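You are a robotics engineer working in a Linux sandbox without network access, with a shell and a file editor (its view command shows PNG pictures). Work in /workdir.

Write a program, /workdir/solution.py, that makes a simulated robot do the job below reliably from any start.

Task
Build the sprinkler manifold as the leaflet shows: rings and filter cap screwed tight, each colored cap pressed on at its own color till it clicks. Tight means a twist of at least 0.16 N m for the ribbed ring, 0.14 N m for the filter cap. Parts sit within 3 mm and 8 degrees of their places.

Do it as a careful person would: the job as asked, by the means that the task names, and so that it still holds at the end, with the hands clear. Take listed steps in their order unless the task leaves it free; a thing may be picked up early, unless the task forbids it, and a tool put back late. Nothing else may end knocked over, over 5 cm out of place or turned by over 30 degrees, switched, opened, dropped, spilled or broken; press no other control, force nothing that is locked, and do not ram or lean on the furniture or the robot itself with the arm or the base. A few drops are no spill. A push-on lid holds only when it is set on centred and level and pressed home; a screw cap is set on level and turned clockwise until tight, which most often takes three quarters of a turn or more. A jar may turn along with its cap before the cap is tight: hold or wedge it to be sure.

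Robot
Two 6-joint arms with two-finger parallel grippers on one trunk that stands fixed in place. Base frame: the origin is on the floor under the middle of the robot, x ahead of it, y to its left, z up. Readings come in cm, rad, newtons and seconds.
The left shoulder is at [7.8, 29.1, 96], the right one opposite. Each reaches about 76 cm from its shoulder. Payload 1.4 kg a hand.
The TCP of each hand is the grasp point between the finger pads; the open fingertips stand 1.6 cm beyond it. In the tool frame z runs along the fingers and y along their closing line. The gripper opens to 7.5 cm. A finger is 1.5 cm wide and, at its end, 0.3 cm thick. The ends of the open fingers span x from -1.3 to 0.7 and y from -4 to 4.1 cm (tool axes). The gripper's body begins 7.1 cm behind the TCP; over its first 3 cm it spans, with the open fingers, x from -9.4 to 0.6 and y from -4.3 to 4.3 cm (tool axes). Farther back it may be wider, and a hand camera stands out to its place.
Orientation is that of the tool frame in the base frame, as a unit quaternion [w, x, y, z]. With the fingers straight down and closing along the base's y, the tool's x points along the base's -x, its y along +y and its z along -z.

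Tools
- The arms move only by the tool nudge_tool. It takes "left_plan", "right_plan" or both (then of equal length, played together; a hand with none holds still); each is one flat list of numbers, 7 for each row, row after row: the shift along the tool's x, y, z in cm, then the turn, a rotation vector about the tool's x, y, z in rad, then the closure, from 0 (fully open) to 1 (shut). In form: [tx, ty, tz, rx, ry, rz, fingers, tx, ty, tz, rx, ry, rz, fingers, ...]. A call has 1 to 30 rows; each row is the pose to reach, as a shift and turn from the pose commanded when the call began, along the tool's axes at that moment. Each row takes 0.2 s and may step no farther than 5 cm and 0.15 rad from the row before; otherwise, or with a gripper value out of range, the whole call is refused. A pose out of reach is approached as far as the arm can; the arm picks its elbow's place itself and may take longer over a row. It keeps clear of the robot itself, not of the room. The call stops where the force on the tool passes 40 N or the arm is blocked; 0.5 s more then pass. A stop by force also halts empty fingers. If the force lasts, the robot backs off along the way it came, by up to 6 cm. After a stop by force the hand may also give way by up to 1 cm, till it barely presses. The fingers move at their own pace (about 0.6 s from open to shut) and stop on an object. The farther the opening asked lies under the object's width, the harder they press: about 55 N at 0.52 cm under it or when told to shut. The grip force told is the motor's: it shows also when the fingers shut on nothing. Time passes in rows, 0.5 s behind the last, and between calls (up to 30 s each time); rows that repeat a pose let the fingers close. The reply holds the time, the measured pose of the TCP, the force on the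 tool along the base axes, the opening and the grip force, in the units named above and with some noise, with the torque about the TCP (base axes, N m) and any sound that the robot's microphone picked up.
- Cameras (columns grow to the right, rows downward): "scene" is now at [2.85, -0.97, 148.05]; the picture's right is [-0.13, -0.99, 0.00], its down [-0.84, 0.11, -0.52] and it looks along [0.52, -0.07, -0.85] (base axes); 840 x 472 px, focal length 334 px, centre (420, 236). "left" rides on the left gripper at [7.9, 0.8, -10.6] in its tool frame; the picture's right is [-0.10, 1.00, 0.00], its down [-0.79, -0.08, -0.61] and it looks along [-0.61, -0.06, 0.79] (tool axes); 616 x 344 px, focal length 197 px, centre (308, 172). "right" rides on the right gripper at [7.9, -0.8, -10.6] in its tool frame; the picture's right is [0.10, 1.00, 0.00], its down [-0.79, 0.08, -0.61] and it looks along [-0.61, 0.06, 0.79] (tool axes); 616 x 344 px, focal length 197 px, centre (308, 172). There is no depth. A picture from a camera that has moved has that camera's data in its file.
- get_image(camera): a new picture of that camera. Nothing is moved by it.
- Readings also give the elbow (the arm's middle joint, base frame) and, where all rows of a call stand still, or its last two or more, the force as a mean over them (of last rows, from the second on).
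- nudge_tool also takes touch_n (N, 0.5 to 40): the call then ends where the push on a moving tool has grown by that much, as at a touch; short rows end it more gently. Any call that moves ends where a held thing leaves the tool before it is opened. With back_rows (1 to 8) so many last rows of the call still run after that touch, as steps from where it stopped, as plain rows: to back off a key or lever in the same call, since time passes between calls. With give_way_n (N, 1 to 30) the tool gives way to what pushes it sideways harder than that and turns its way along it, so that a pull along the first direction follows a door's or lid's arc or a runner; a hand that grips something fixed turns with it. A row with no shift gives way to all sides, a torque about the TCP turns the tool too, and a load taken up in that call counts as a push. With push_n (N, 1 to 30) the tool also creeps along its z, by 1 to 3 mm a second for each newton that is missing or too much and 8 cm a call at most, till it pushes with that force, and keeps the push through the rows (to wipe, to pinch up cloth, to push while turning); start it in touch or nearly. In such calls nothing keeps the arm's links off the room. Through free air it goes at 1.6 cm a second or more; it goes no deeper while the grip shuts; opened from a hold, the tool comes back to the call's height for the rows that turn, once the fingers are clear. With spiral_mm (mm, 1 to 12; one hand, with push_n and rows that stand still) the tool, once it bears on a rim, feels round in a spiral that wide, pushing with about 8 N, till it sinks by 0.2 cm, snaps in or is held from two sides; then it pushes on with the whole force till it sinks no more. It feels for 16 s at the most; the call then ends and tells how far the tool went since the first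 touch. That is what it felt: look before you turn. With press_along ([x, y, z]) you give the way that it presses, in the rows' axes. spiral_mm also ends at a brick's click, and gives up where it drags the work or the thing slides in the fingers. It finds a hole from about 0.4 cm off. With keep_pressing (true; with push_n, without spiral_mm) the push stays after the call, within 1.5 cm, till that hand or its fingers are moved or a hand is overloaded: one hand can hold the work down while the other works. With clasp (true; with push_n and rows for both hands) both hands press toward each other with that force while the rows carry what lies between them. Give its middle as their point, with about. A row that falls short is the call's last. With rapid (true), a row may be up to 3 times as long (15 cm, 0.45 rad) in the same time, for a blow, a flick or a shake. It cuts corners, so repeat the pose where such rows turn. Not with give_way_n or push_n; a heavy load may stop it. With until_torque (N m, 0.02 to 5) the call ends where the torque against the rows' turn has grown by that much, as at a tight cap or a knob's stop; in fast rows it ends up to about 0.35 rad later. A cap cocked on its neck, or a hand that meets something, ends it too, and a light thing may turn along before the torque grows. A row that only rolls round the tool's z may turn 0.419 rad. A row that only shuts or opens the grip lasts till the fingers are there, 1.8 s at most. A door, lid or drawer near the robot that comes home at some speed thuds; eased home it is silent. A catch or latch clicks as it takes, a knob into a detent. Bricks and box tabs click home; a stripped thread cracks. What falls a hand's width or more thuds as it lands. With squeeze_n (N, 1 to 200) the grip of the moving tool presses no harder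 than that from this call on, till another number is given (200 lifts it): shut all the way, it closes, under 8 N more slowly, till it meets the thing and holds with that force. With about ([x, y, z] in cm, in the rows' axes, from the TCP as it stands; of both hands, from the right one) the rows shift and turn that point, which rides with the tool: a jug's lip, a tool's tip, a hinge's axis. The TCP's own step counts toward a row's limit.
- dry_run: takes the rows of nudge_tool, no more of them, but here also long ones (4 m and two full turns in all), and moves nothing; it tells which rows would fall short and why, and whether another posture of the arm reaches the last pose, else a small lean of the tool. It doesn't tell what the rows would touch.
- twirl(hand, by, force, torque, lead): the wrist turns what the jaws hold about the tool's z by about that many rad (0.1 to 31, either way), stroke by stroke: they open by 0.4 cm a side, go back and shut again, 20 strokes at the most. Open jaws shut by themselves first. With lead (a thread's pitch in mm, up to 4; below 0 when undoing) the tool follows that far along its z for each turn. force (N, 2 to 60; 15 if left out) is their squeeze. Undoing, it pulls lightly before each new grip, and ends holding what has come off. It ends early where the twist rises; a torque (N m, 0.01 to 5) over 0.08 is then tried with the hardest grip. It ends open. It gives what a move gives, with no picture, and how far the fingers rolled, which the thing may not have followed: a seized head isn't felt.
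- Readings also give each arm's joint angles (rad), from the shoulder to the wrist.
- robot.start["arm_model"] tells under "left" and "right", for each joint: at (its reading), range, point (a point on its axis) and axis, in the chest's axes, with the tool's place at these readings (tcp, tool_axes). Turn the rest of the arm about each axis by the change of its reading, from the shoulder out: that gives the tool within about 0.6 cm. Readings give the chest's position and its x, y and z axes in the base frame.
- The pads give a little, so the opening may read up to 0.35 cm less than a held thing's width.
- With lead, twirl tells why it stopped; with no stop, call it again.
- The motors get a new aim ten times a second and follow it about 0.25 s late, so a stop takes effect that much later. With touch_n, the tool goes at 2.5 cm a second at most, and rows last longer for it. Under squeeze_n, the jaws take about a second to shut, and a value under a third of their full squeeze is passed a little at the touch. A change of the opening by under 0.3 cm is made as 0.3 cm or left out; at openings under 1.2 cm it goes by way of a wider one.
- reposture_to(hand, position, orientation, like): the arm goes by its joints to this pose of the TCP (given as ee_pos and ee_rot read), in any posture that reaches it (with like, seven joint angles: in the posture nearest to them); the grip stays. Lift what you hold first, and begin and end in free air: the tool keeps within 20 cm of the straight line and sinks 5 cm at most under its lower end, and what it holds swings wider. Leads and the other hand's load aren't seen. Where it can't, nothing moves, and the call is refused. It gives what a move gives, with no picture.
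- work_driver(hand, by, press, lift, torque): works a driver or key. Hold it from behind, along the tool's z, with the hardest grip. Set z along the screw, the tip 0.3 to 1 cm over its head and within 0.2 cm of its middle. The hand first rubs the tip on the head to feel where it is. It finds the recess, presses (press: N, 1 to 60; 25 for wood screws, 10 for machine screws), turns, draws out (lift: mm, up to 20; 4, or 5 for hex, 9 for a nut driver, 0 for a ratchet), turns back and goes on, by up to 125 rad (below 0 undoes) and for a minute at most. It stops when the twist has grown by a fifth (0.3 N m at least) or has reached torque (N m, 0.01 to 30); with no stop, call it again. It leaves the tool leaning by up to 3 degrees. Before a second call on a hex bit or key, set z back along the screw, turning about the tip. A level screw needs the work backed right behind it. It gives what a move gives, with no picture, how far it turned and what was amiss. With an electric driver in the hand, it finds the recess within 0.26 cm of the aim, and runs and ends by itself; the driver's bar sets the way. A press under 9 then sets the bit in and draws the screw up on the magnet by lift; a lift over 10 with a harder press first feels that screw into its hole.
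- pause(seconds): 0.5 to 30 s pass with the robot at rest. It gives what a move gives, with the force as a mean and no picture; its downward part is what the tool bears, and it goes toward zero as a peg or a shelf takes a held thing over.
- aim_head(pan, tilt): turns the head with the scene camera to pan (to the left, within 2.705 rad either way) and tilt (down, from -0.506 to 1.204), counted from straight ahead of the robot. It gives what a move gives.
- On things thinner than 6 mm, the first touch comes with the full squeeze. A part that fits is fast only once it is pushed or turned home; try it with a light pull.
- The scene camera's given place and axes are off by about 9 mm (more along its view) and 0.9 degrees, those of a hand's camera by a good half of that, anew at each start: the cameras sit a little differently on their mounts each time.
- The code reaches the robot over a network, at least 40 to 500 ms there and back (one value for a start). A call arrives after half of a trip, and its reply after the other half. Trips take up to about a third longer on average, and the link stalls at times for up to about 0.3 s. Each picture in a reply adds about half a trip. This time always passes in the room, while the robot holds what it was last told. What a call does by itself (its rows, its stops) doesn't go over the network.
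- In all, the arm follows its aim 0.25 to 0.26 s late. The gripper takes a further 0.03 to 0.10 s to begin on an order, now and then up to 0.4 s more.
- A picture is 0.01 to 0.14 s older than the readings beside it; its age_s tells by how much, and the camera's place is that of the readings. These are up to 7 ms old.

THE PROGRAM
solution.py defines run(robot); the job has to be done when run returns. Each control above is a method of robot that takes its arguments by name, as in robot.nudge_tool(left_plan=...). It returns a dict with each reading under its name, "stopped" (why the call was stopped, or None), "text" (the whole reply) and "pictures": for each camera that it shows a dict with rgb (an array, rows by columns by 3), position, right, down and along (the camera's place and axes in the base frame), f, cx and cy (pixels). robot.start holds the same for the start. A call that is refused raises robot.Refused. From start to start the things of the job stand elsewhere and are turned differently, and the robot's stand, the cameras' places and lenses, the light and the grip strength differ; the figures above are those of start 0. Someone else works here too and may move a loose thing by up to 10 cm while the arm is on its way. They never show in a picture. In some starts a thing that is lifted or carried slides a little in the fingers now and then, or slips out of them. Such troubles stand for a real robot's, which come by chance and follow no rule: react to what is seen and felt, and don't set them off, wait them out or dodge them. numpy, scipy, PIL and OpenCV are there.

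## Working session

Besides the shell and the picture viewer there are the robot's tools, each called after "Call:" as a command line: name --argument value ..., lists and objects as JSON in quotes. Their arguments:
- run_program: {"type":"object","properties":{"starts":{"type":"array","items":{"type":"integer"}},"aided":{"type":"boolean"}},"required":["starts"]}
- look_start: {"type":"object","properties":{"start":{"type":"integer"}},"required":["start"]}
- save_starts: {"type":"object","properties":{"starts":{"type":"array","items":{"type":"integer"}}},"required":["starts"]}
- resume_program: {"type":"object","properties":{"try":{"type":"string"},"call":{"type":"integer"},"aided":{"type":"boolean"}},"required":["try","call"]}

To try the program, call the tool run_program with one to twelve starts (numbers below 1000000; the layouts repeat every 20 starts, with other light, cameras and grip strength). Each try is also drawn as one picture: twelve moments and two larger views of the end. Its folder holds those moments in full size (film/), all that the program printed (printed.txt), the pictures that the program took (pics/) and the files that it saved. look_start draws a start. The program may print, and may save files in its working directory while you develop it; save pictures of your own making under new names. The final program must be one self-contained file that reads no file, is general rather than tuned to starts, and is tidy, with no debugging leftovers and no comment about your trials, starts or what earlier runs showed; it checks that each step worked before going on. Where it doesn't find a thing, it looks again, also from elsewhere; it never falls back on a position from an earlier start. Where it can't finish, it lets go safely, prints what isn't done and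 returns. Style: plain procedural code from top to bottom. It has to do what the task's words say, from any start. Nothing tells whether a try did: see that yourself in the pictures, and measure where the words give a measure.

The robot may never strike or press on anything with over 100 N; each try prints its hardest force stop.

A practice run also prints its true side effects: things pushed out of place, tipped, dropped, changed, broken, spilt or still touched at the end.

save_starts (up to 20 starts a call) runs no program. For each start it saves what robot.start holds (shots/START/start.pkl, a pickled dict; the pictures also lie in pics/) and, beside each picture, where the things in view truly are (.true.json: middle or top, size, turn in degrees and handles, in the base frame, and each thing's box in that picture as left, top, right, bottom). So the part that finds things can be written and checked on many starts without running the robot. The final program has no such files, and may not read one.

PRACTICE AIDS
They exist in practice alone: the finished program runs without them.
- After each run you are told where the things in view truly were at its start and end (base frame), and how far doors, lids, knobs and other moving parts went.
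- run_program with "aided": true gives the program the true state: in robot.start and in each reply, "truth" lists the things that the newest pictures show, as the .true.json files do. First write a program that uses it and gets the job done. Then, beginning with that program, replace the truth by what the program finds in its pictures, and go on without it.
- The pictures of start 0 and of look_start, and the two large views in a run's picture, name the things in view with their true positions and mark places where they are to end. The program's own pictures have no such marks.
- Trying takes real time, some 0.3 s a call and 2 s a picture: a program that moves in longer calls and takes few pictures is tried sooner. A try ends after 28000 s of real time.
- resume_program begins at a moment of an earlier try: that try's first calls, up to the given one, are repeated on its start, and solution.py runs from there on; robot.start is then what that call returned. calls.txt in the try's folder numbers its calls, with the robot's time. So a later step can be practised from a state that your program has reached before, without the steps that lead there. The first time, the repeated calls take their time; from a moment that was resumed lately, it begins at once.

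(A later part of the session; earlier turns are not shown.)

```bash
cd /workdir && cat src/50_handle.py
```

```text
# ---------------------------------------------------------------- taking a part

# How high above a part's foot the fingertips take it, its radius there, and the squeeze.
GRIPS = {"screen": (4.3, 1.25, 30), "diaphragm": (0.55, 0.59, 55), "spring": (0.55, 0.85, 45), "bonnet": (1.15, 1.53, 55),
         "filter cap": (1.0, 2.26, 45), "ring": (0.35, 2.75, 45), "coil": (1.3, 1.33, 55),
         **{name + " cap": (0.35, 0.94, 50) for name in ZONE_COLOURS}}
PAD = np.array([0, 0, 1.05])
TILTS, YAWS = np.arange(-0.2, 1.11, 0.05), np.arange(-1.5, 1.51, 0.1)


def stands(part):
    return part.rest[2, 2] > 0.5


def waist_of(kind):
    """The middle of a part's widest pieces, from its foot."""
    return UP * np.mean([piece[:2] for piece in SHAPES[kind] if piece[2] > RADIUS[kind] - 0.05])


def grip_of(part):
    """As in GRIPS, for a part as it rests: a fallen one is taken across its waist."""
    return GRIPS[part.kind] if stands(part) else (max(placed(part.rest, waist_of(part.kind))[2] - 0.5, 0.3), RADIUS[part.kind], 45)


def poses_down_to(arm, point, tilts, yaws):
    """The tool's poses, by tilt and yaw, whose fingertips reach down to this point on either side of it."""
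    tilt, yaw = grid(tilts, yaws).T
    return facing(arm, point + np.outer(0.55 * np.cos(tilt) + 0.69 * np.abs(np.sin(tilt)), UP), tilt, yaw) @ pose_of(-PAD)


def grip_poses(arm, kind, foot):
    """All the ways to hold a part that stands at foot."""
    return poses_down_to(arm, foot + GRIPS[kind][0] * UP, TILTS, YAWS)


def merits(arm, poses, opening, tubes, rise=2):
    """How good these poses are to work in and to rise from; those out of reach or too close to things get minus infinity."""
    room = np.minimum(joint_room(arm, poses), joint_room(arm, raised(poses, rise)))
    gap = np.full(len(poses), -1.0)
    if (room > 0).any():
        gap[room > 0] = clearance(poses[room > 0], hand_balls(arm, opening), tubes)
    away = unit((poses[:, :3, 3] - arm.base[:3, 3]) * [1, 1, 0])
    merit = 3 * np.minimum(room, 0.15) + np.minimum(room, 0.45) + 2 * np.minimum(gap, 0.3)
    return np.where(gap > 0, merit - 0.5 * np.arccos(-poses[:, 2, 2].clip(-1, 1)) - 0.3 * (poses[:, :3, 1] * away).sum(1) ** 2, -np.inf)


def jaw_width(part):
    return 2 * grip_of(part)[1] + min(2 * grip_of(part)[1], 1.7)


def misses_at(job, part):
    """The grips that have failed where this part stands."""
    return [miss for miss in job.misses if np.linalg.norm(miss[:2, 3] - part.at[:2]) < 2]


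def merits_at(job, arm, part, poses):
    """The merits of these grips on a loose part; it counts against one if it has failed or the board blocks the view."""
    merit, middle = merits(arm, poses, jaw_width(part), obstacles(job, part)), part.at + 0.5 * UP
    for height, cost in ((0, 0.1), (2, 0.2), (5, 1.0)):
        merit -= cost * (cast(middle, unit(raised(poses @ arm.mount, height)[:, :3, 3] - middle), board_tubes(job), BOARD_BOXES)[0] < 1e3)
    for miss in misses_at(job, part):
        merit -= 0.25 * (np.linalg.norm(motion_between(miss, poses)[:, 3:], axis=1) < 0.25)
    return merit


def grip_merits(job, arm, part):
    poses = grip_poses(arm, part.kind, part.at)
    return poses, merits_at(job, arm, part, poses)


def choose_grip(job, arm, part, goal, rise=2):
    """The best grip that serves both where the part stands and at its goal, and its merit."""
    poses, merit = grip_merits(job, arm, part)
    there = merits(arm, grip_poses(arm, part.kind, goal), 2 * GRIPS[part.kind][1] + 0.6, obstacles(job, part), rise)
    merit += there.reshape(len(TILTS), -1).max(1).repeat(len(YAWS))
    return poses[merit.argmax()], merit.max()


def silhouettes(view, around):
    """The picture with all made black that is finely striped, or greyer than the wood around this point."""
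    shades, box = tones(view.rgb), np.ones((5, 5))
    wood = np.median(sample(shades, project(view, rim(around, UP, 1.8, 40))[None])[0], axis=0)
    stripes = cv2.morphologyEx(shades[..., 0], cv2.MORPH_CLOSE, box) - cv2.morphologyEx(shades[..., 0], cv2.MORPH_OPEN, box)
    odd = np.clip(np.maximum(stripes / 0.25, (wood[1] - shades[..., 1]) / 0.35) - 0.3, 0, 1)
    odd = cv2.GaussianBlur(cv2.morphologyEx(odd.astype(np.float32), cv2.MORPH_CLOSE, np.ones((3, 3))), (0, 0), 0.7)
    return SimpleNamespace(**{**vars(view), "rgb": (1 - odd[..., None]) * np.float32(WOOD)})


def part_edges(view, kind, pose, around, outlined):
    """The edges by which a part is measured: those between its colours, or its mere outline."""
    foot, axis = pose[:3, 3], pose[:3, 2]
    own = np.array([tube(foot, axis, HEIGHT[kind], RADIUS[kind], 0, (1, 1, 1))]) if outlined else part_tubes(kind, foot, axis)
    points, normals, steps = clear_edges(view, *outline(view, own, NO_BOXES, 1.5), np.vstack([own, around]), BOARD_BOXES, False)
    keep = np.linalg.norm(steps, axis=1) > (280 if outlined else 0)
    return points[keep], normals[keep], steps[keep]


def fit_part(job, view, kind, pose, prior, reaches):
    """Fits a part, expected with its foot and axis at pose, to the picture; a spring over the table by its outline."""
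    around, pivot = board_tubes(job), pose[:3, 3] + pose[:3, 2] * HEIGHT[kind] / 2
    outlined = kind == "spring" and pivot[2] < CUP_FLOOR
    view = mask_tubes(silhouettes(view, pose[:3, 3]), job.walls) if outlined else view

    def shifted(motion):
        return pose_of(pivot + motion[:3], turn(motion[3:])) @ pose_of(-pivot) @ pose

    fit = fit_motion(view, lambda motion: part_edges(view, kind, shifted(motion), around, outlined), pivot, prior, reaches)
    fit.pose = shifted(fit.motion)
    return fit


def settle(job, arm, pose, tolerance, tries=4):
    """Moves to the pose, and aims off against what the joints' friction leaves."""
    aim = pose
    for _ in range(tries):
        done = move(job, arm, aim)
        miss = (here(arm) - pose)[:3, 3]
        if not done or np.linalg.norm(miss * [1, 1, 0.3]) < tolerance:
            break
        aim = pose_of(-np.clip(0.5 * miss + 0.3 * (pose - aim)[:3, 3], -0.25, 0.25)) @ pose


def downward(arm):
    return (-here(arm)[2, :3]).tolist()


def lower(job, arm, depth, force=4):
    """Goes down in short steps by this much, or till the tool bears on something; tells whether it does."""
    start, height = aimed(arm), here(arm)[2, 3]
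    for down in np.linspace(0, depth, int(depth / 0.22) + 2)[1:]:
        if not move(job, arm, raised(start, -down)) or arm.force[2] > force or here(arm)[2, 3] > height - down + 0.5:
            return True
    return False


def held_foot(arm):
    return here(arm) @ arm.held.pose


def is_small(kind):
    """Tells whether a part is too small to tell its distance by its size."""
    return RADIUS[kind] < 1


def sight_information(kind, sight):
    """What a picture tells of a part's place: much across the line of sight, and little along it."""
    along = np.outer(sight, sight)
    return (np.eye(3) - along) / 0.05 ** 2 + along / (3 if is_small(kind) else 0.35) ** 2


def measure_held(job, arm, view):
    """Fits the held part to the picture, also as if it had slid down; tells whether it fitted."""
    kind, tool, foot = arm.held.kind, here(arm)[:3, :3], held_foot(arm)
    sight = unit(foot[:3, 3] - view.C)
    prior = np.zeros((6, 6))
    prior[:3, :3] = np.eye(3) / 0.4 ** 2 + np.outer(sight, sight) * is_small(kind) / 0.15 ** 2
    prior[3:, 3:] = tool @ np.diag(np.array([0.01, 0.03, 0.01]) ** -2) @ tool.T
    fit = fit_part(job, view, kind, foot, prior, (7, 5, 3, 2, 2))
    for slide in np.arange(0.5, HEIGHT[kind] - GRIPS[kind][0] + 0.5, 0.5) if fit.share < 0.6 else ():
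        other = fit_part(job, view, kind, raised(foot, -slide), prior, (5, 4, 3, 2, 2))
        fit = other if other.share > max(fit.share + 0.1, 0.55) else fit
    # A picture tells distance and tilt only roughly, so small changes of these count in part.
    middle = pose_of(HEIGHT[kind] / 2 * UP)
    change, information = motion_between(foot @ middle, fit.pose @ middle), sight_information(kind, sight)
    if not is_small(kind):
        change[:3] = np.linalg.solve(information + spread((0.25, 0.25, 0.6), 1)[:3, :3], information @ change[:3])
    if np.linalg.norm(change[3:]) < 0.08:
        change[3:] *= 0.3
    fit.pose = moved(foot @ middle, change) @ inv(middle)
    job.note("held", arm, view, kind, fit)
    if fit.share > 0.45:
        arm.held.pose = inv(here(arm)) @ fit.pose
    return fit.share > 0.45


def holds(arm):
    return abs(arm.opening - 2 * arm.held.radius + 0.1) < 0.35


def weigh_in(arm, part, seen, information):
    """Weighs a measurement into the part's place; what it says of the height goes to the arm."""
    part.doubt = inv(inv(part.doubt) + information)
    at = part.at + part.doubt @ information @ (seen - part.at)
    part.at = at * [1, 1, 0]
    arm.trim[2] -= at[2]


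def sight_part(job, arm, part, view):
    """Measures a part on the table; tells whether the picture agrees that it stands there."""
    sight = unit(part.at + HEIGHT[part.kind] / 2 * UP - view.C)
    prior = spread(0.4, (0.002, 0.002, 0.002 if stands(part) else 0.1))
    prior[:3, :3] += np.outer(sight, sight) / (0.1 if is_small(part.kind) else 0.4) ** 2
    fit = fit_part(job, view, part.kind, pose_of(part.at) @ part.rest, prior, (7, 4, 3, 2, 2))
    job.note("table", arm, view, part.kind, fit)
    if fit.share > 0.22:
        weigh_in(arm, part, part.at + fit.motion[:3], sight_information(part.kind, sight) * min(fit.count / 25, 1) ** 2)
    return fit.share > 0.22 or fit.expected <= 30


def feel_height(job, arm, part, goal):
    """Sets the open fingertips lightly on the table, or on the part's brim, unless they might meet something else."""
    floor = max([top for _, top, radius, *_ in SHAPES[part.kind] if radius > arm.opening / 2 + 0.3], default=0)
    balls, low = hand_balls(arm, arm.opening), raised(goal, floor - grip_of(part)[0])
    if clearance(low[None], balls, obstacles(job, part), -2.0 * (balls[:, 2] > 0))[0] < 0.25:
        return
    settle(job, arm, raised(goal, 2), 0.15, 2)
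    move(job, arm, raised(aimed(arm), -1.7))
    if lower(job, arm, 2, max(arm.force[2], 0) + 4):
        tips = placed(here(arm), np.vstack([finger_corners(arm.opening, side)[:, 0] for side in (-1, 1)]))
        job.say("touch", part.kind, (tips[:, 2].min() - floor).round(2), arm.force.round(), arm.trim[2].round(2), np.arccos(-here(arm)[2, 2].clip(-1)).round(2))
        weigh_in(arm, part, part.at + (tips[:, 2].min() - floor) * UP, np.outer(UP, UP) / 0.1 ** 2)


def find_anew(job, arm, part):
    """Looks for a part near where it was last seen; gives the picture, or None if it is not there."""
    view = look_at_board(job, arm)
    found = locate(view, fixtures(job), part)
    if found is None or np.linalg.norm(found - part.at) > (2.5 if arm.sighted else 4):
        return None
    part.at, part.doubt = found, np.diag([1, 1, min(0.1 + 0.015 * from_plate(found), 0.35) if arm.sighted else 0.8]) ** 2
    return view


def approach(job, arm, part, grip):
    """Brings the open jaws round the part, picture by picture; tells whether they are there."""
    grip, arm.closure = pose_of(-part.at) @ grip, 1 - jaw_width(part) / FULL_OPENING
    if not travel(job, arm, drawn_in(arm, raised(pose_of(part.at) @ grip, 6))):
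        return False
    view = find_anew(job, arm, part)
    for height in (2, 0, 0, 0, None):
        if view is None or not sight_part(job, arm, part, view):
            return False
        miss = np.linalg.norm((here(arm) - pose_of(part.at) @ grip)[:3, 3])
        if miss < 0.17 or height is None:
            return miss < 0.45
        part.doubt += np.eye(3) * (0.04 + 0.012 * miss) ** 2
        if height and grip_of(part)[1] < 1:
            feel_height(job, arm, part, pose_of(part.at) @ grip)
        settle(job, arm, raised(pose_of(part.at) @ grip, height), 0.08)
        view = hand_view(job, arm)


def pick(job, arm, part, grip):
    """Takes the part from the table with this grip and lifts it; tells whether it is in the hand."""
    if not approach(job, arm, part, grip):
        return False
    _, radius, squeeze = grip_of(part)
    arm.held = SimpleNamespace(kind=part.kind, radius=radius, pose=inv(here(arm)) @ pose_of(part.at) @ part.rest)
    arm.held.pose[1, 3] = 0
    set_jaws(job, arm, 0, squeeze_n=squeeze, hold=4)
    if not holds(arm):
        let_go(job, arm, 0.8)
        return False
    job.loose = [other for other in job.loose if other is not part]
    move(job, arm, raised(here(arm), 2))
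    measure_held(job, arm, hand_view(job, arm))
    return holds(arm)


def plan_rake(job, arm, part):
    """The best way to draw a far part into reach: its merit, the pose with a shut fingertip over an edge, and the pull."""
    away, tubes = unit((part.at - arm.base[:3, 3]) * [1, 1, 0]), obstacles(job, part)
    _, top, radius, hole, _ = [piece for piece in SHAPES[part.kind] if piece[2] > 0.5][-1]
    tilt, roll, beyond = grid(np.arange(0.7, 1.26, 0.05), [-np.pi / 2, np.pi / 2], [0.6, -0.3] if hole < 1.2 else [0.6]).T
    tips, cost = part.at + np.outer(beyond + (-hole if hole > 1.2 else radius), away) + top * UP, tilt + 0.4 * (beyond < 0)
    poses, plans = facing(arm, tips, tilt, 0.0, roll) @ pose_of([0, 0, -FINGER[0, 0]]), [(-np.inf, None, None)]
    for angle in (0, -0.5, 0.5):
        merit = merits(arm, poses, 0, tubes) - cost - abs(angle) / 2
        for length in range(1, 10):
            pull = -length * spin(UP, angle) @ away
            merit = np.minimum(merit, merits(arm, pose_of(pull) @ poses, 0, tubes) - cost)
            if merit.max() == -np.inf or room_at(job, part.at + pull, part) < RADIUS[part.kind] + 0.5:
                break
            grip = merits(arm, grip_poses(arm, part.kind, part.at + 0.75 * pull), jaw_width(part), tubes).max()
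            plans.append((merit.max() + np.clip(grip, -1, 1) + 0.1 * min(length, 4) - 0.01 * length, poses[merit.argmax()], pull))
    return max(plans, key=lambda plan: plan[0])


def rake(job, arm, part, pose, pull):
    """Draws the part over the table under a fingertip; tells whether it was where expected."""
    arm.closure, pose = 1.0, pose_of(-part.at) @ pose
    if not travel(job, arm, drawn_in(arm, raised(pose_of(part.at) @ pose, 4), 3)):
        return False
    for height in (1.5, 0.6):
        view = find_anew(job, arm, part)
        job.say("rake", part.at, here(arm)[:3, 3])
        if view is None:
            return False
        sight_part(job, arm, part, view)
        settle(job, arm, raised(pose_of(part.at) @ pose, height), 0.15, 2)
    stroke = pose_of(np.outer(np.r_[np.zeros(8), np.linspace(0, 1, 16)], pull)) @ aimed(arm)
    send(job, arm, joints_for(arm, stroke), push_n=1, press_along=downward(arm))
    job.say("raked", here(arm)[:3, 3], stroke[0, :3, 3], arm.force)
    move(job, arm, raised(aimed(arm), 5))
    part.at = part.at + (here(arm) - stroke[0])[:3, 3] * [1, 1, 0]
    return True


# ---------------------------------------------------------------- putting a part in its place

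HOVER = 0.3


def carrying_poses(arm, foot):
    """The tool's poses, all around, at which the held part stands upright at foot."""
    axis = arm.held.pose[:3, 2]
    level = pose_of(arm.held.pose[:3, 3], np.array([unit(cross(Y_AXIS, axis)), unit(cross(axis, cross(Y_AXIS, axis))), axis]).T)
    return pose_of(foot, spin(UP, np.arange(0, 2 * np.pi, 0.05))) @ inv(level)


def carrying_pose(arm, foot):
    """Of those poses, the one nearest to the present one."""
    now = held_foot(arm)
    upright = turn(cross(now[:3, 2], UP)) @ now[:3, :3]
    return pose_of(foot, upright) @ inv(arm.held.pose)


def best_carrying(job, arm, foot, rise):
    """Of those poses, the one with the highest merit, and that merit."""
    poses = carrying_poses(arm, foot)
    merit = merits(arm, poses, arm.opening + 0.6, obstacles(job), rise)
    return poses[merit.argmax() if merit.max() > -np.inf else joint_room(arm, raised(poses, rise)).argmax()], merit.max()


def carry(job, arm, foot, rise):
    """Brings the held part to this height above foot, from the best side; tells whether it got there."""
    goal = raised(best_carrying(job, arm, foot, rise)[0], rise)
    return any(arm.opening > 0.5 and travel(job, arm, goal) for _ in range(2))


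def let_go(job, arm, gap=0.5, rise=3):
    arm.closure = 1 - min(arm.opening + 2 * gap, FULL_OPENING) / FULL_OPENING
    send(job, arm, [arm.aim, arm.aim, arm.q], hold=2)
    move(job, arm, raised(here(arm), rise))
    arm.held = None


def set_down(job, arm, spot):
    """Stands the held part on the table; tells whether it got there."""
    carry(job, arm, spot, 2)
    arrived = arm.opening > 0.5
    if arrived:
        measure_held(job, arm, hand_view(job, arm))
        move(job, arm, carrying_pose(arm, spot + 0.5 * UP))
        lower(job, arm, 1.8, 3)
        job.note("down", arm)
        job.loose.insert(0, SimpleNamespace(kind=arm.held.kind, rest=UPRIGHT, at=held_foot(arm)[:3, 3] * [1, 1, 0]))
    let_go(job, arm)
    return arrived


def look_at_board(job, arm, learn=False):
    """Corrects the arm's place by a picture of the board; gives the picture as then placed."""
    picture = take_picture(job, arm)
    view = placed_view(arm, picture)
    if arm.held:
        view = mask_tubes(view, part_tubes(arm.held.kind, *held_foot(arm)[:3, [3, 2]].T), 7)
    arm.sighted = sight_board(job, arm, view, learn)
    return placed_view(arm, picture)


def hover(job, arm, step, height):
    """Brings the held part over its place, with its foot at this height; tells whether it is there."""
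    if not carry(job, arm, step.at, step.rise):
        return False
    view, target = look_at_board(job, arm, learn=True), np.r_[step.at[:2], height]
    measured = step.kind != "spring" and measure_held(job, arm, view)
    if not holds(arm) or not (measured or is_small(step.kind)):
        return False
    if step.clear > step.entry:
        settle(job, arm, carrying_pose(arm, np.r_[step.at[:2], step.clear + 0.4]), 0.1, 2)
    settle(job, arm, carrying_pose(arm, target), 0.04, 2)
    look_at_board(job, arm)
    settle(job, arm, carrying_pose(arm, target), 0.04)
    return holds(arm) and np.linalg.norm(held_foot(arm)[:3, 3] - target) < 0.5


def feel_round(job, arm, width):
    send(job, arm, [arm.aim], push_n=6, spiral_mm=width, press_along=downward(arm))


def aim_anew(job, arm, step, view, attempt):
    """Measures the held part where it rests on the rim, lifts it, and aims again, a little aside each time."""
    if step.kind != "spring":
        measure_held(job, arm, view)
    foot = held_foot(arm)
    sight, drop = foot[:3, 3] - view.C, step.entry - foot[2, 3]
    if abs(drop) < 0.5:
        arm.held.pose = inv(here(arm)) @ pose_of(sight * drop / min(sight[2], -0.5 * np.linalg.norm(sight))) @ foot
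    job.say("anew", round(drop, 2), held_foot(arm)[:3, 3] - step.at)
    move(job, arm, raised(here(arm), max(drop, 0) + 0.6))
    if not arm.aim_known:
        renew_aim(job, arm)
    aside = 0.07 * np.sqrt(attempt) * spin(UP, 2.4 * attempt) @ X_AXIS
    target = np.r_[step.at[:2], step.entry + HOVER] + aside
    settle(job, arm, carrying_pose(arm, target), 0.04, 1)
    look_at_board(job, arm)
    settle(job, arm, carrying_pose(arm, target), 0.04)


def insert(job, arm, step):
    """Lowers the held part into its place; a short one feels round for the way when it bears early. Tells whether it is in."""
    if not hover(job, arm, step, step.entry + HOVER):
        return False
    inside, short = max((step.at[2] + step.entry) / 2 + 0.05, step.entry - 1.5), HEIGHT[step.kind] < 4
    for attempt in range(3 if short else 14):
        job.note("above", arm, at=step.at)
        bears = lower(job, arm, HOVER + 0.8, 5 if short else 3.5) and held_foot(arm)[2, 3] > (inside if short else step.entry - 0.4)
        if bears and short:
            feel_round(job, arm, 4 + attempt)
        if step.at[2] + 1.2 < held_foot(arm)[2, 3] < step.entry - 0.35:
            move(job, arm, raised(aimed(arm), step.at[2] + 0.5 - held_foot(arm)[2, 3]), step=0.5, touch_n=14)
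        if arm.force[2] < 5 and (short or not bears):
            lower(job, arm, max(held_foot(arm)[2, 3] - step.at[2], 0) + 0.7, 5)
        view = look_at_board(job, arm)
        job.note("seen", arm, view, step.kind, at=step.at)
        if not holds(arm):
            break
        if held_foot(arm)[2, 3] < inside and np.linalg.norm(held_foot(arm)[:2, 3] - step.at[:2]) < 1:
            return True
        aim_anew(job, arm, step, view, attempt)
    return False


def put_in(job, arm, step):
    if not insert(job, arm, step):
        return False
    let_go(job, arm, 0.25)
    return True


# ---------------------------------------------------------------- screwing and pressing

TIGHT, SCREWING_SQUEEZE, HARDEST_PRESS = 0.33, 22, 34


def stroke_range(job, arm, kind, foot):
    """The longest run of grips, at one tilt, round a part on the board; from its anticlockwise end on."""
    poses = grip_poses(arm, kind, foot)
    good = (merits(arm, poses, 2 * GRIPS[kind][1] + 1.2, obstacles(job)) > -np.inf) & (joint_room(arm, poses) > 0.25)
    poses, good = poses.reshape(len(TILTS), len(YAWS), 4, 4)[:, ::-1], good.reshape(len(TILTS), -1)[:, ::-1]
    runs = [(k, run[row[run]]) for k, row in enumerate(good) for run in np.split(np.arange(len(row)), np.flatnonzero(~row))]
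    k, run = max(runs, key=lambda r: min(len(r[1]), 21) - 20 * abs(TILTS[r[0]]) - 100 * (len(r[1]) < 6))
    spare = max(len(run) - 21, 0) // 2
    return poses[k, run[spare:len(run) - spare]]


def turned(pose, centre, angles):
    """The pose, turned about the upright line through centre."""
    return pose_of(centre, spin(UP, angles)) @ pose_of(-centre) @ pose


def is_fast(job, arm):
    """Tells by a light pull whether the held part has caught; if not, it ends lifted."""
    start = here(arm)
    for up in np.arange(0.25, 1.6, 0.25):
        move(job, arm, raised(start, up))
        risen = here(arm)[2, 3] - start[2, 3]
        if risen > 0.7:
            job.say("pull free", round(up, 1), round(risen, 2), arm.force.round(), arm.opening)
            return False
        if up - risen > (0.45 if arm.force[2] < -10 else 0.7):
            break
    job.say("pull", round(up, 1), round(risen, 2), arm.force.round(), arm.opening)
    move(job, arm, start)
    return True


def sits(job, arm, step, slack):
    """Lowers the held part till it bears; tells whether it then is as deep and as central as on its thread."""
    lower(job, arm, 2)
    view = look_at_board(job, arm)
    job.note("landed", arm, view, step.kind, at=step.at)
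    foot = held_foot(arm)[:3, 3]
    return foot[2] < step.entry + slack and np.linalg.norm((foot - step.at)[:2]) < 1.5 * slack


def start_thread(job, arm, step):
    """Sets the held part on its thread and gives it a first turn; gives that angle, or 0 if it does not catch."""
    if not hover(job, arm, step, step.entry + 0.6):
        return 0
    for attempt in range(5):
        seated = sits(job, arm, step, 0.2) and not attempt
        if not seated:
            feel_round(job, arm, 3 + attempt)
        if seated or sits(job, arm, step, 0.3):
            first = turned(aimed(arm), held_foot(arm)[:3, 3], np.linspace(0, -0.6, 13))
            count = max(np.argmin(np.r_[merits(arm, first, arm.opening, obstacles(job)) > -np.inf, False]), 2)
            play(job, arm, joints_for(arm, raised(first, -np.linspace(0, 0.08, 13))[:count]))
            if arm.force[2] < 3:
                lower(job, arm, 0.4, 3)
            job.note("started", arm, at=step.at)
            if is_fast(job, arm):
                return 0.05 * count
            move(job, arm, raised(first[0], 1))
            lower(job, arm, 2)
        if not holds(arm):
            break
        aim_anew(job, arm, step, look_at_board(job, arm), attempt)
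    return 0


def screw_on(job, arm, step):
    """Turns the held part clockwise onto its thread, in strokes, until it is tight; tells whether it is."""
    total, width = start_thread(job, arm, step), 2 * GRIPS[step.kind][1] + 1.0
    if not total:
        return False
    arm.held = None
    set_jaws(job, arm, width, hold=3)
    poses = stroke_range(job, arm, step.kind, np.r_[step.at[:2], step.entry])
    at, twist = len(poses) // 2, 0
    travel(job, arm, raised(poses[at], 0.5))
    look_at_board(job, arm)
    while total < 25 and twist < TIGHT:
        stroke = raised(poses, -min(THREAD_LEAD * total / (2 * np.pi), step.entry - step.at[2]))
        play(job, arm, np.vstack([arm.aim, joints_for(arm, stroke[at::-1])]))
        set_jaws(job, arm, 0, squeeze_n=SCREWING_SQUEEZE, hold=4)
        if abs(arm.opening - width + 1.1) > 0.5:
            at = 0
            break
        play(job, arm, joints_for(arm, raised(stroke, -np.linspace(0.03, 0.12, len(stroke)))), until_torque=TIGHT)
        at, twist = np.abs(motion_between(stroke, aimed(arm))[:, 5]).argmin(), arm.moment[2]
        total += 0.1 * at + 0.05
        if at < len(stroke) - 2:
            send(job, arm, joints_for(arm, turned(aimed(arm), step.at, np.array([-0.035, -0.07]))))
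            twist = max(twist, arm.moment[2])
        job.say("stroke", round(total, 1), at, len(stroke), round(twist, 2), arm.opening, arm.force.round())
        set_jaws(job, arm, width, hold=3)
    set_jaws(job, arm, width)
    play(job, arm, np.vstack([arm.aim, joints_for(arm, stroke[np.linspace(at, len(stroke) // 2, len(stroke)).astype(int)])]))
    move(job, arm, raised(aimed(arm), 3))
    return twist >= TIGHT


def clicked(job):
    return any(sound.startswith(("snap", "click")) for sound in job.sounds)


def press(job, arm, hardest):
    """Bears down harder and harder until there is a click."""
    for _ in range(16):
        if clicked(job) or arm.force[2] > hardest or not move(job, arm, raised(aimed(arm), -0.15)):
            break
        job.say("press", here(arm)[:3, 3], arm.force.round(), job.sounds)
    move(job, arm, here(arm))


def press_on(job, arm, step):
    """Sets the held cap on its stem and presses it home, at last with shut fingertips; tells whether it clicked."""
    job.sounds = []
    if not insert(job, arm, step):
        return False
    press(job, arm, 22)
    let_go(job, arm)
    if not clicked(job):
        set_jaws(job, arm, 0, hold=4)
        over = pose_of(step.at + (HEIGHT[step.kind] + 0.7) * UP, here(arm)[:3, :3]) @ pose_of([0, 0, -FINGER[0, 0]])
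        look_at_board(job, arm)
        settle(job, arm, over, 0.08)
        press(job, arm, HARDEST_PRESS)
        move(job, arm, raised(here(arm), 3))
    return clicked(job)
```

```bash
cd /workdir && cat src/10_model.py src/25_parts.py
```

```text
"""Builds the sprinkler manifold in the order of its leaflet.

All places are in the board's frame (cm): the origin is on the table under the middle of the
plate, x points from the labels to the white pipe, y towards the filter, z up.
"""
from contextlib import suppress
from itertools import permutations
from types import SimpleNamespace

import cv2
import numpy as np
from scipy.optimize import least_squares
from scipy.spatial.transform import Rotation

cv2.setNumThreads(1)

# ---------------------------------------------------------------- what the things look like

WOOD, OLIVE, GREEN, BLACK = (215, 170, 105), (90, 95, 45), (32, 70, 35), (32, 26, 20)
WHITE, BRASS, GREY, TAN = (235, 220, 198), (190, 120, 30), (112, 105, 94), (200, 146, 86)
STEEL, SHINE, WIRE, MESH, RUST = (150, 135, 110), (225, 220, 210), (190, 162, 138), (135, 113, 108), (120, 80, 25)
SLATE = (135, 140, 155)
ZONE_COLOURS = {"red": (170, 35, 25), "blue": (50, 75, 125), "yellow": (210, 162, 35)}

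# A loose part is a stack of tubes: foot, top, outer radius, inner radius, colour.
SHAPES = {
    "screen": [(0, 0.38, 1.22, 0.94, ZONE_COLOURS["blue"]), (0.38, 5.1, 1.2, 0.94, MESH),
               (5.1, 5.48, 1.21, 0.94, ZONE_COLOURS["blue"])],
    "diaphragm": [(0.11, 0.4, 1.7, 0, BLACK), (0.4, 0.42, 1.31, 0.99, WHITE), (0.4, 1.52, 0.58, 0, WHITE)],
    "spring": [(0, 1.6, 0.85, 0.66, WIRE)],
    "bonnet": [(0.05, 0.52, 1.75, 0, BLACK), (0.52, 0.8, 2.22, 0, GREEN), (0.8, 2.05, 1.55, 0, GREEN),
               (2.05, 2.41, 1.33, 0, GREEN), (2.41, 2.6, 0.34, 0, RUST)],
    "filter cap": [(0, 2.65, 2.22, 0, GREY), (2.65, 2.94, 1.96, 0, GREY)],
    "ring": [(0, 1.04, 2.76, 2.37, BLACK), (1.04, 1.25, 2.76, 1.7, BLACK), (1.25, 1.41, 2.66, 1.7, BLACK)],
    "coil": [(0.02, 0.82, 1.34, 0.57, BLACK), (0.82, 2.04, 1.34, 0.57, TAN), (2.04, 2.81, 1.34, 0.57, BLACK),
             (2.81, 2.94, 1.24, 0.57, BLACK)],
    **{name + " cap": [(0, 1.22, 0.96, 0, rgb), (1.22, 1.36, 0.83, 0, rgb)] for name, rgb in ZONE_COLOURS.items()},
}
# A fallen part shows its hollow and catches the light differently; its axis has one of a few leans.
FALLEN_SHAPES = {
    **SHAPES,
    "screen": [(a, b, 1.22, 0.94, ZONE_COLOURS["blue"] if b - a < 1 else SLATE)
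               for a, b in ((0, 0.38), (0.38, 2.55), (2.55, 2.93), (2.93, 5.1), (5.1, 5.48))],
    "bonnet": [(0.04, 0.05, 1.3, 0, (8, 16, 9)), (0.05, 0.52, 1.75, 0, GREEN), *SHAPES["bonnet"][1:]],
    "filter cap": [(-0.01, 0, 1.9, 0, BLACK), *SHAPES["filter cap"]],
    "coil": [(a, b, radius, hole, SHINE if rgb == TAN else rgb) for a, b, radius, hole, rgb in SHAPES["coil"]],
    **{name + " cap": [(-0.01, 0, 0.56, 0, np.multiply(rgb, 0.35) - 2), *SHAPES[name + " cap"]] for name, rgb in ZONE_COLOURS.items()},
}
SAME_BOTH_WAYS = ("screen", "spring", "coil")
LEANS = {**{kind: [np.pi / 2] if kind in SAME_BOTH_WAYS else [np.pi / 2, np.pi] for kind in SHAPES},
         "bonnet": [2.13, np.pi], "diaphragm": [2.36]}
RADIUS = {kind: max(t[2] for t in shape) for kind, shape in SHAPES.items()}
HEIGHT = {kind: shape[-1][1] for kind, shape in SHAPES.items()}
COUNTS = {kind: 3 if kind in ("diaphragm", "spring", "bonnet", "ring", "coil") else 1 for kind in SHAPES}

VALVE_Y = (4.31, -4.39, -13.09)
CUP_X, STEM_X, FILTER_Y = 1.6, -4.4, 13.31
PLATE_TOP, CUP_FLOOR, CUP_TOP, STEM_FOOT, STEM_TOP = 1.2, 5.2, 6.1, 4.8, 8.7
THREAD_LEAD = 0.3
X_AXIS, Y_AXIS, UP = np.eye(3)
UPRIGHT = np.eye(4)


def tube(base, axis, length, radius, hole, rgb):
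    return np.array([*base, *axis, length, radius, hole, *rgb])


def post(x, y, foot, top, radius, hole, rgb):
    return tube((x, y, foot), UP, top - foot, radius, hole, rgb)


def part_tubes(kind, foot, axis=UP):
    shape = SHAPES[kind] if axis[2] > 0.5 else FALLEN_SHAPES[kind]
    return np.array([tube(foot + a * axis, axis, b - a, *rest) for a, b, *rest in shape])


def bare_board():
    """The board as tubes and as boxes (low corner, high corner, colour)."""
    pipe_x, pipe_z = 7.39, 2.79
    tubes = [post(CUP_X, FILTER_Y, PLATE_TOP, 6.14, 1.78, 1.35, BLACK),
             post(CUP_X, FILTER_Y, PLATE_TOP, PLATE_TOP + 0.1, 1.35, 0, BLACK),
             tube((pipe_x, -16.65, pipe_z), Y_AXIS, FILTER_Y + 16.65, 1.24, 0, WHITE),
             tube((pipe_x, -16.66, pipe_z), Y_AXIS, 1.6, 1.51, 0, WHITE),
             tube((3.1, FILTER_Y, pipe_z), X_AXIS, pipe_x - 3.1, 1.24, 0, WHITE),
             tube((CUP_X, 14.8, pipe_z), Y_AXIS, 2.02, 1.05, 0, BLACK),
             tube((CUP_X, 16.82, pipe_z), Y_AXIS, 1.18, 1.3, 0, BRASS)]
    boxes = [[-9.88, -18.1, 0, 9.88, 18.1, PLATE_TOP, *OLIVE]]
    for y, rgb in zip(VALVE_Y, ZONE_COLOURS.values()):
        boxes.append([-9.61, y - 3.03, PLATE_TOP, -7.74, y + 3.03, PLATE_TOP + 0.02, *rgb])
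        tubes += [post(CUP_X, y, PLATE_TOP, CUP_FLOOR, 2.01, 0, GREEN),
                  post(CUP_X, y, CUP_FLOOR, CUP_TOP, 2.31, 1.89, GREEN),
                  post(CUP_X, y, CUP_FLOOR, CUP_FLOOR + 0.01, 0.68, 0, BLACK),
                  post(STEM_X, y, pipe_z, STEM_FOOT, 1.24, 0, GREEN),
                  post(STEM_X, y, STEM_FOOT, STEM_TOP - 0.08, 0.49, 0, STEEL),
                  post(STEM_X, y, STEM_TOP - 0.08, STEM_TOP, 0.43, 0, SHINE),
                  tube((-6.27, y, pipe_z), X_AXIS, 10.88, 1.37, 0, GREEN),
                  tube((-7.43, y, pipe_z), X_AXIS, 1.16, 0.95, 0, BRASS),
                  tube((pipe_x, y - 1.7, pipe_z), Y_AXIS, 3.4, 1.51, 0, WHITE),
                  tube((4.61, y, pipe_z), X_AXIS, pipe_x - 4.61, 1.51, 0, WHITE)]
    return np.array(tubes), np.array(boxes)


BOARD_TUBES, BOARD_BOXES = bare_board()
NO_BOXES = BOARD_BOXES[:0]

# A finger's sections along the tool's z: z, lowest x, highest x, thickness.
FINGER = np.array([(1.6, -0.43, 0.69, 0.24), (0.35, -1.58, 0.71, 0.45), (-1.2, -2.57, 0.74, 0.71),
                   (-5.0, -5.2, 0.81, 2.22), (-6.3, -7.5, 0.81, 2.3)])
FULL_OPENING = 7.5


# ---------------------------------------------------------------- small geometry

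inv = np.linalg.inv


def unit(v):
    return v / np.linalg.norm(v, axis=-1, keepdims=True)


def turn(vectors):
    return Rotation.from_rotvec(vectors).as_matrix()


def turn_of(matrices):
    return Rotation.from_matrix(matrices).as_rotvec()


def spin(axis, angles):
    return turn(np.multiply.outer(angles, axis))


def cross(a, b):
    return a[..., [1, 2, 0]] * b[..., [2, 0, 1]] - a[..., [2, 0, 1]] * b[..., [1, 2, 0]]


def grid(*axes):
    return np.stack(np.meshgrid(*axes, indexing="ij"), -1).reshape(-1, len(axes))


def pose_of(position, rotation=np.eye(3)):
    position = np.asarray(position, float)
    pose = np.zeros(np.broadcast_shapes(position.shape[:-1], rotation.shape[:-2]) + (4, 4))
    pose[..., :3, :3], pose[..., :3, 3], pose[..., 3, 3] = rotation, position, 1
    return pose


def motion_pose(motion):
    return pose_of(motion[..., :3], turn(motion[..., 3:]))


def motion_between(a, b):
    """The shift and turn, along the outer axes, that lead from pose a to pose b."""
    return np.concatenate([b[..., :3, 3] - a[..., :3, 3], turn_of(b[..., :3, :3] @ a[..., :3, :3].swapaxes(-1, -2))], -1)


def moved(pose, motion):
    return pose_of(pose[..., :3, 3] + motion[..., :3], turn(motion[..., 3:]) @ pose[..., :3, :3])


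def placed(pose, points):
    return points @ pose[..., :3, :3].swapaxes(-1, -2) + (pose[..., None, :3, 3] if pose.ndim > 2 else pose[:3, 3])


# ---------------------------------------------------------------- finding the loose parts

TABLE_X, TABLE_Y, CELL = np.arange(-38, 42, 0.25), np.arange(-70, 80, 0.25), 0.25


def sample(image, pixels):
    return cv2.remap(image, (pixels - 0.5).astype(np.float32), None, cv2.INTER_LINEAR, borderMode=cv2.BORDER_REPLICATE)


def mask_hulls(view, clouds, width):
    hidden = np.zeros_like(view.hidden)
    for corners in clouds:
        corners = np.linspace(corners, corners[::-1], 12).reshape(-1, 3)
        corners = corners[(corners - view.C) @ view.R[:, 2] > 1]
        if len(corners):
            cv2.fillConvexPoly(hidden, cv2.convexHull(project(view, corners).astype(np.int32)), 1)
    return SimpleNamespace(**{**vars(view), "hidden": view.hidden | cv2.dilate(hidden, np.ones((width, width)))})


def mask_tubes(view, tubes, width=3):
    return mask_hulls(view, [np.vstack([rim(t[:3], t[3:6], t[7]), rim(t[:3] + t[3:6] * t[6], t[3:6], t[7])]) for t in tubes], width)


def table_mask(view, tubes):
    """The view with the plate and these tubes masked out as well."""
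    return mask_tubes(mask_hulls(view, [grid(*BOARD_BOXES[0, :6].reshape(2, 3).T)], 3), tubes, 5)


def rim(centre, axis, radius, count=12):
    e1 = unit(cross(axis, np.array([0.6, 0.7, 0.1])))
    angles = np.arange(count)[:, None] * 2 * np.pi / count
    return centre + radius * (e1 * np.cos(angles) + cross(axis, e1) * np.sin(angles))


def wood_like(rgb, wood):
    light, warmth, green = np.moveaxis(tones(rgb) - tones(wood), -1, 0)
    return (light > -0.7) & (np.abs(warmth + np.clip(light, -0.25, 0.1)) < 0.3) & (np.abs(green) < 0.22)


def contrast(rgb, blur):
    """How a picture, scaled to the usual colour of the wood, differs from the wood."""
    blurred = cv2.GaussianBlur(rgb.astype(np.float32), (0, 0), blur)
    return (tones(blurred + 30) - tones(np.float32(WOOD) + 30)) * np.float32([0.7, 1, 1])


def survey_table(view):
    """The table from above: the places that differ from the wood around, its colour, and the bare cells."""
    cells = grid(TABLE_X, TABLE_Y, [0.7]).reshape(len(TABLE_X), -1, 3)
    pixels = project(view, cells)
    seen = in_sight(view, pixels) & ((cells - view.C) @ view.R[:, 2] > 3)
    seen &= np.linalg.norm(cells - view.C, axis=-1) < 3.8 * view.C[2]
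    top = sample(view.rgb, pixels)
    warm = seen & (top[..., 0] > top[..., 1]) & (top[..., 1] > 1.18 * top[..., 2]) & (top[..., 1] > 90)
    wood = np.median(top[warm], axis=0) if warm.any() else np.float32(WOOD)
    bare = seen & wood_like(top, wood)
    around = cv2.GaussianBlur(np.dstack([top, seen + top[..., 0] * 0]) * bare[..., None], (0, 0), 12)
    on_table = seen & (around[..., 3] > 0.45 * cv2.GaussianBlur(np.float32(seen), (0, 0), 12))
    scaled = np.where(seen[..., None], top * WOOD * around[..., 3:] / (around[..., :3] + 0.01), WOOD)
    odd = cv2.GaussianBlur(np.linalg.norm(contrast(scaled, 1.5), axis=-1) * seen, (0, 0), 2)
    peaks = (odd == cv2.dilate(odd, np.ones((11, 11)))) & (odd > 0.1) & on_table
    return cells[peaks] * [1, 1, 0], wood, bare


def fallen_pose(kind, lean, heading):
    """The pose of a part that lies on the table with its middle over the origin."""
    rotation = spin(UP, heading) @ spin(Y_AXIS, lean)
    lowest = min(end * np.cos(lean) - radius * np.sin(lean) for *ends, radius, _, _ in SHAPES[kind] for end in ends)
    return pose_of(-HEIGHT[kind] / 2 * rotation[:, 2] * [1, 1, 0] - lowest * UP, rotation)


def rests_of(kind):
    """All the ways in which a part can rest on the table."""
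    headings = np.arange(12 if kind in SAME_BOTH_WAYS else 24) * np.pi / 12
    return [UPRIGHT] + [fallen_pose(kind, lean, heading) for lean in LEANS[kind] for heading in (headings if lean < 3 else [0.0])]


def match_models(view, spot, wood, models, cell=0.22, anywhere=False):
    """For each kind and rest: where near the spot it fits the picture best, what that explains, and how well."""
    sight = unit(spot + 1.2 * UP - view.C)
    across = unit(cross(sight, UP))
    steps = np.arange(-32, 33) * cell
    window = spot + 1.2 * UP + steps[:, None, None] * cross(across, sight) + steps[:, None] * across
    pixels = project(view, window)
    shown, rgb = in_sight(view, pixels, 1), sample(view.rgb, pixels)
    woody = shown & wood_like(rgb, wood)
    woody[:10] = woody[-10:] = woody[:, :10] = woody[:, -10:] = False
    if woody.sum() < 250:
        return []
    wood = np.median(rgb[woody], axis=0)
    woody = shown & wood_like(rgb, wood)
    seen = contrast(np.where(shown[..., None], rgb, wood) * WOOD / wood, 1.0) * shown[..., None]
    blur = np.hypot(1.0, 0.6 / np.linalg.norm(pixels[32, 33] - pixels[32, 32]))
    directions, found = unit(window[12:-12, 12:-12].reshape(-1, 3) - view.C), []
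    for kind, rest in models:
        distance, expected = cast(view.C, directions, part_tubes(kind, spot + rest[:3, 3], rest[:3, 2]), NO_BOXES)
        expected = contrast(expected.reshape(41, 41, 3), blur)
        energy = (expected ** 2).sum(-1)
        in_view = cv2.matchTemplate(np.float32(shown), energy, cv2.TM_CCORR) + 1e-3
        agreement = cv2.matchTemplate(seen, expected, cv2.TM_CCORR)
        strength = np.clip(agreement / in_view, 0.7, 1.4)
        near, wider = (cv2.dilate(np.uint8(distance < 1e3).reshape(41, 41), np.ones((k, k))) > 0 for k in (5, 9))
        covers_spot = near[32:7:-1, 32:7:-1] | anywhere
        gain = np.where(covers_spot & (in_view > 0.45 * energy.sum()), 2 * strength * agreement - strength ** 2 * in_view, -1)
        i, j = np.unravel_index(gain.argmax(), gain.shape)
        there = np.s_[i:i + 41, j:j + 41]
        ray = window[i + 20, j + 20] - view.C
        found.append(SimpleNamespace(
            kind=kind, rest=rest, at=(view.C + ray * (1.2 - view.C[2]) / ray[2]) * [1, 1, 0], gain=gain[i, j],
            share=gain[i, j] / ((seen[there][near] ** 2).sum() + 0.5), strength=agreement[i, j] / in_view[i, j],
            alone=woody[there][wider & ~near].sum() / (shown[there][wider & ~near].sum() + 1), whole=in_view[i, j] / energy.sum()))
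    return found


def detect(view, tubes, near=np.zeros(3), within=1e3):
    """The loose parts that this view shows on the table; the plainest are masked out first."""
    view, found = table_mask(view, tubes), []
    for least in (0.75, 0.45):
        spots, wood, _ = survey_table(view)
        matches = [match for spot in spots if np.linalg.norm(spot - near) < within
                   for match in match_models(view, spot, wood, [(kind, UPRIGHT) for kind in SHAPES])
                   if match.share > least and match.alone > 0.5 and 0.5 < match.strength < 2]
        for match in sorted(matches, key=lambda m: -m.gain * m.share):
            apart = all(np.linalg.norm(match.at - other.at) > RADIUS[match.kind] + RADIUS[other.kind] - 0.4 for other in found)
            if apart and in_sight(view, project(view, match.at + UP * HEIGHT[match.kind] * 0.8), 0):
                found.append(match)
                view = mask_tubes(view, part_tubes(match.kind, match.at))
    return sorted(found, key=lambda m: -m.share * m.whole)


def locate(view, tubes, part):
    """Where a part is in the view, near the place where it was last seen; None if it is not there."""
    view = table_mask(view, tubes)
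    spots, wood, _ = survey_table(view)
    spots = [part.at] + [spot for spot in spots if np.linalg.norm(spot - part.at) < 4.5]
    matches = [match for spot in spots for match in match_models(view, spot, wood, [(part.kind, part.rest)])
               if match.share > 0.3 and 0.4 < match.strength < 3]
    return max(matches, key=lambda match: match.share - 0.04 * np.sum((match.at - part.at) ** 2)).at if matches else None


def match_rests(view, tubes, part):
    """How well a part fits the view in each way in which it can rest."""
    view, spot, models = table_mask(view, tubes), part.at, [(part.kind, rest) for rest in rests_of(part.kind)]
    wood, cell = survey_table(view)[1], (np.hypot(2 * RADIUS[part.kind], HEIGHT[part.kind]) + 2) / 41
    for size in (max(cell, 0.16), cell):
        matches = match_models(view, spot, wood, models, size, anywhere=True)
        spot = max(matches, key=lambda match: match.share - 0.04 * np.sum((match.at - part.at) ** 2)).at if matches else spot
    return matches
```

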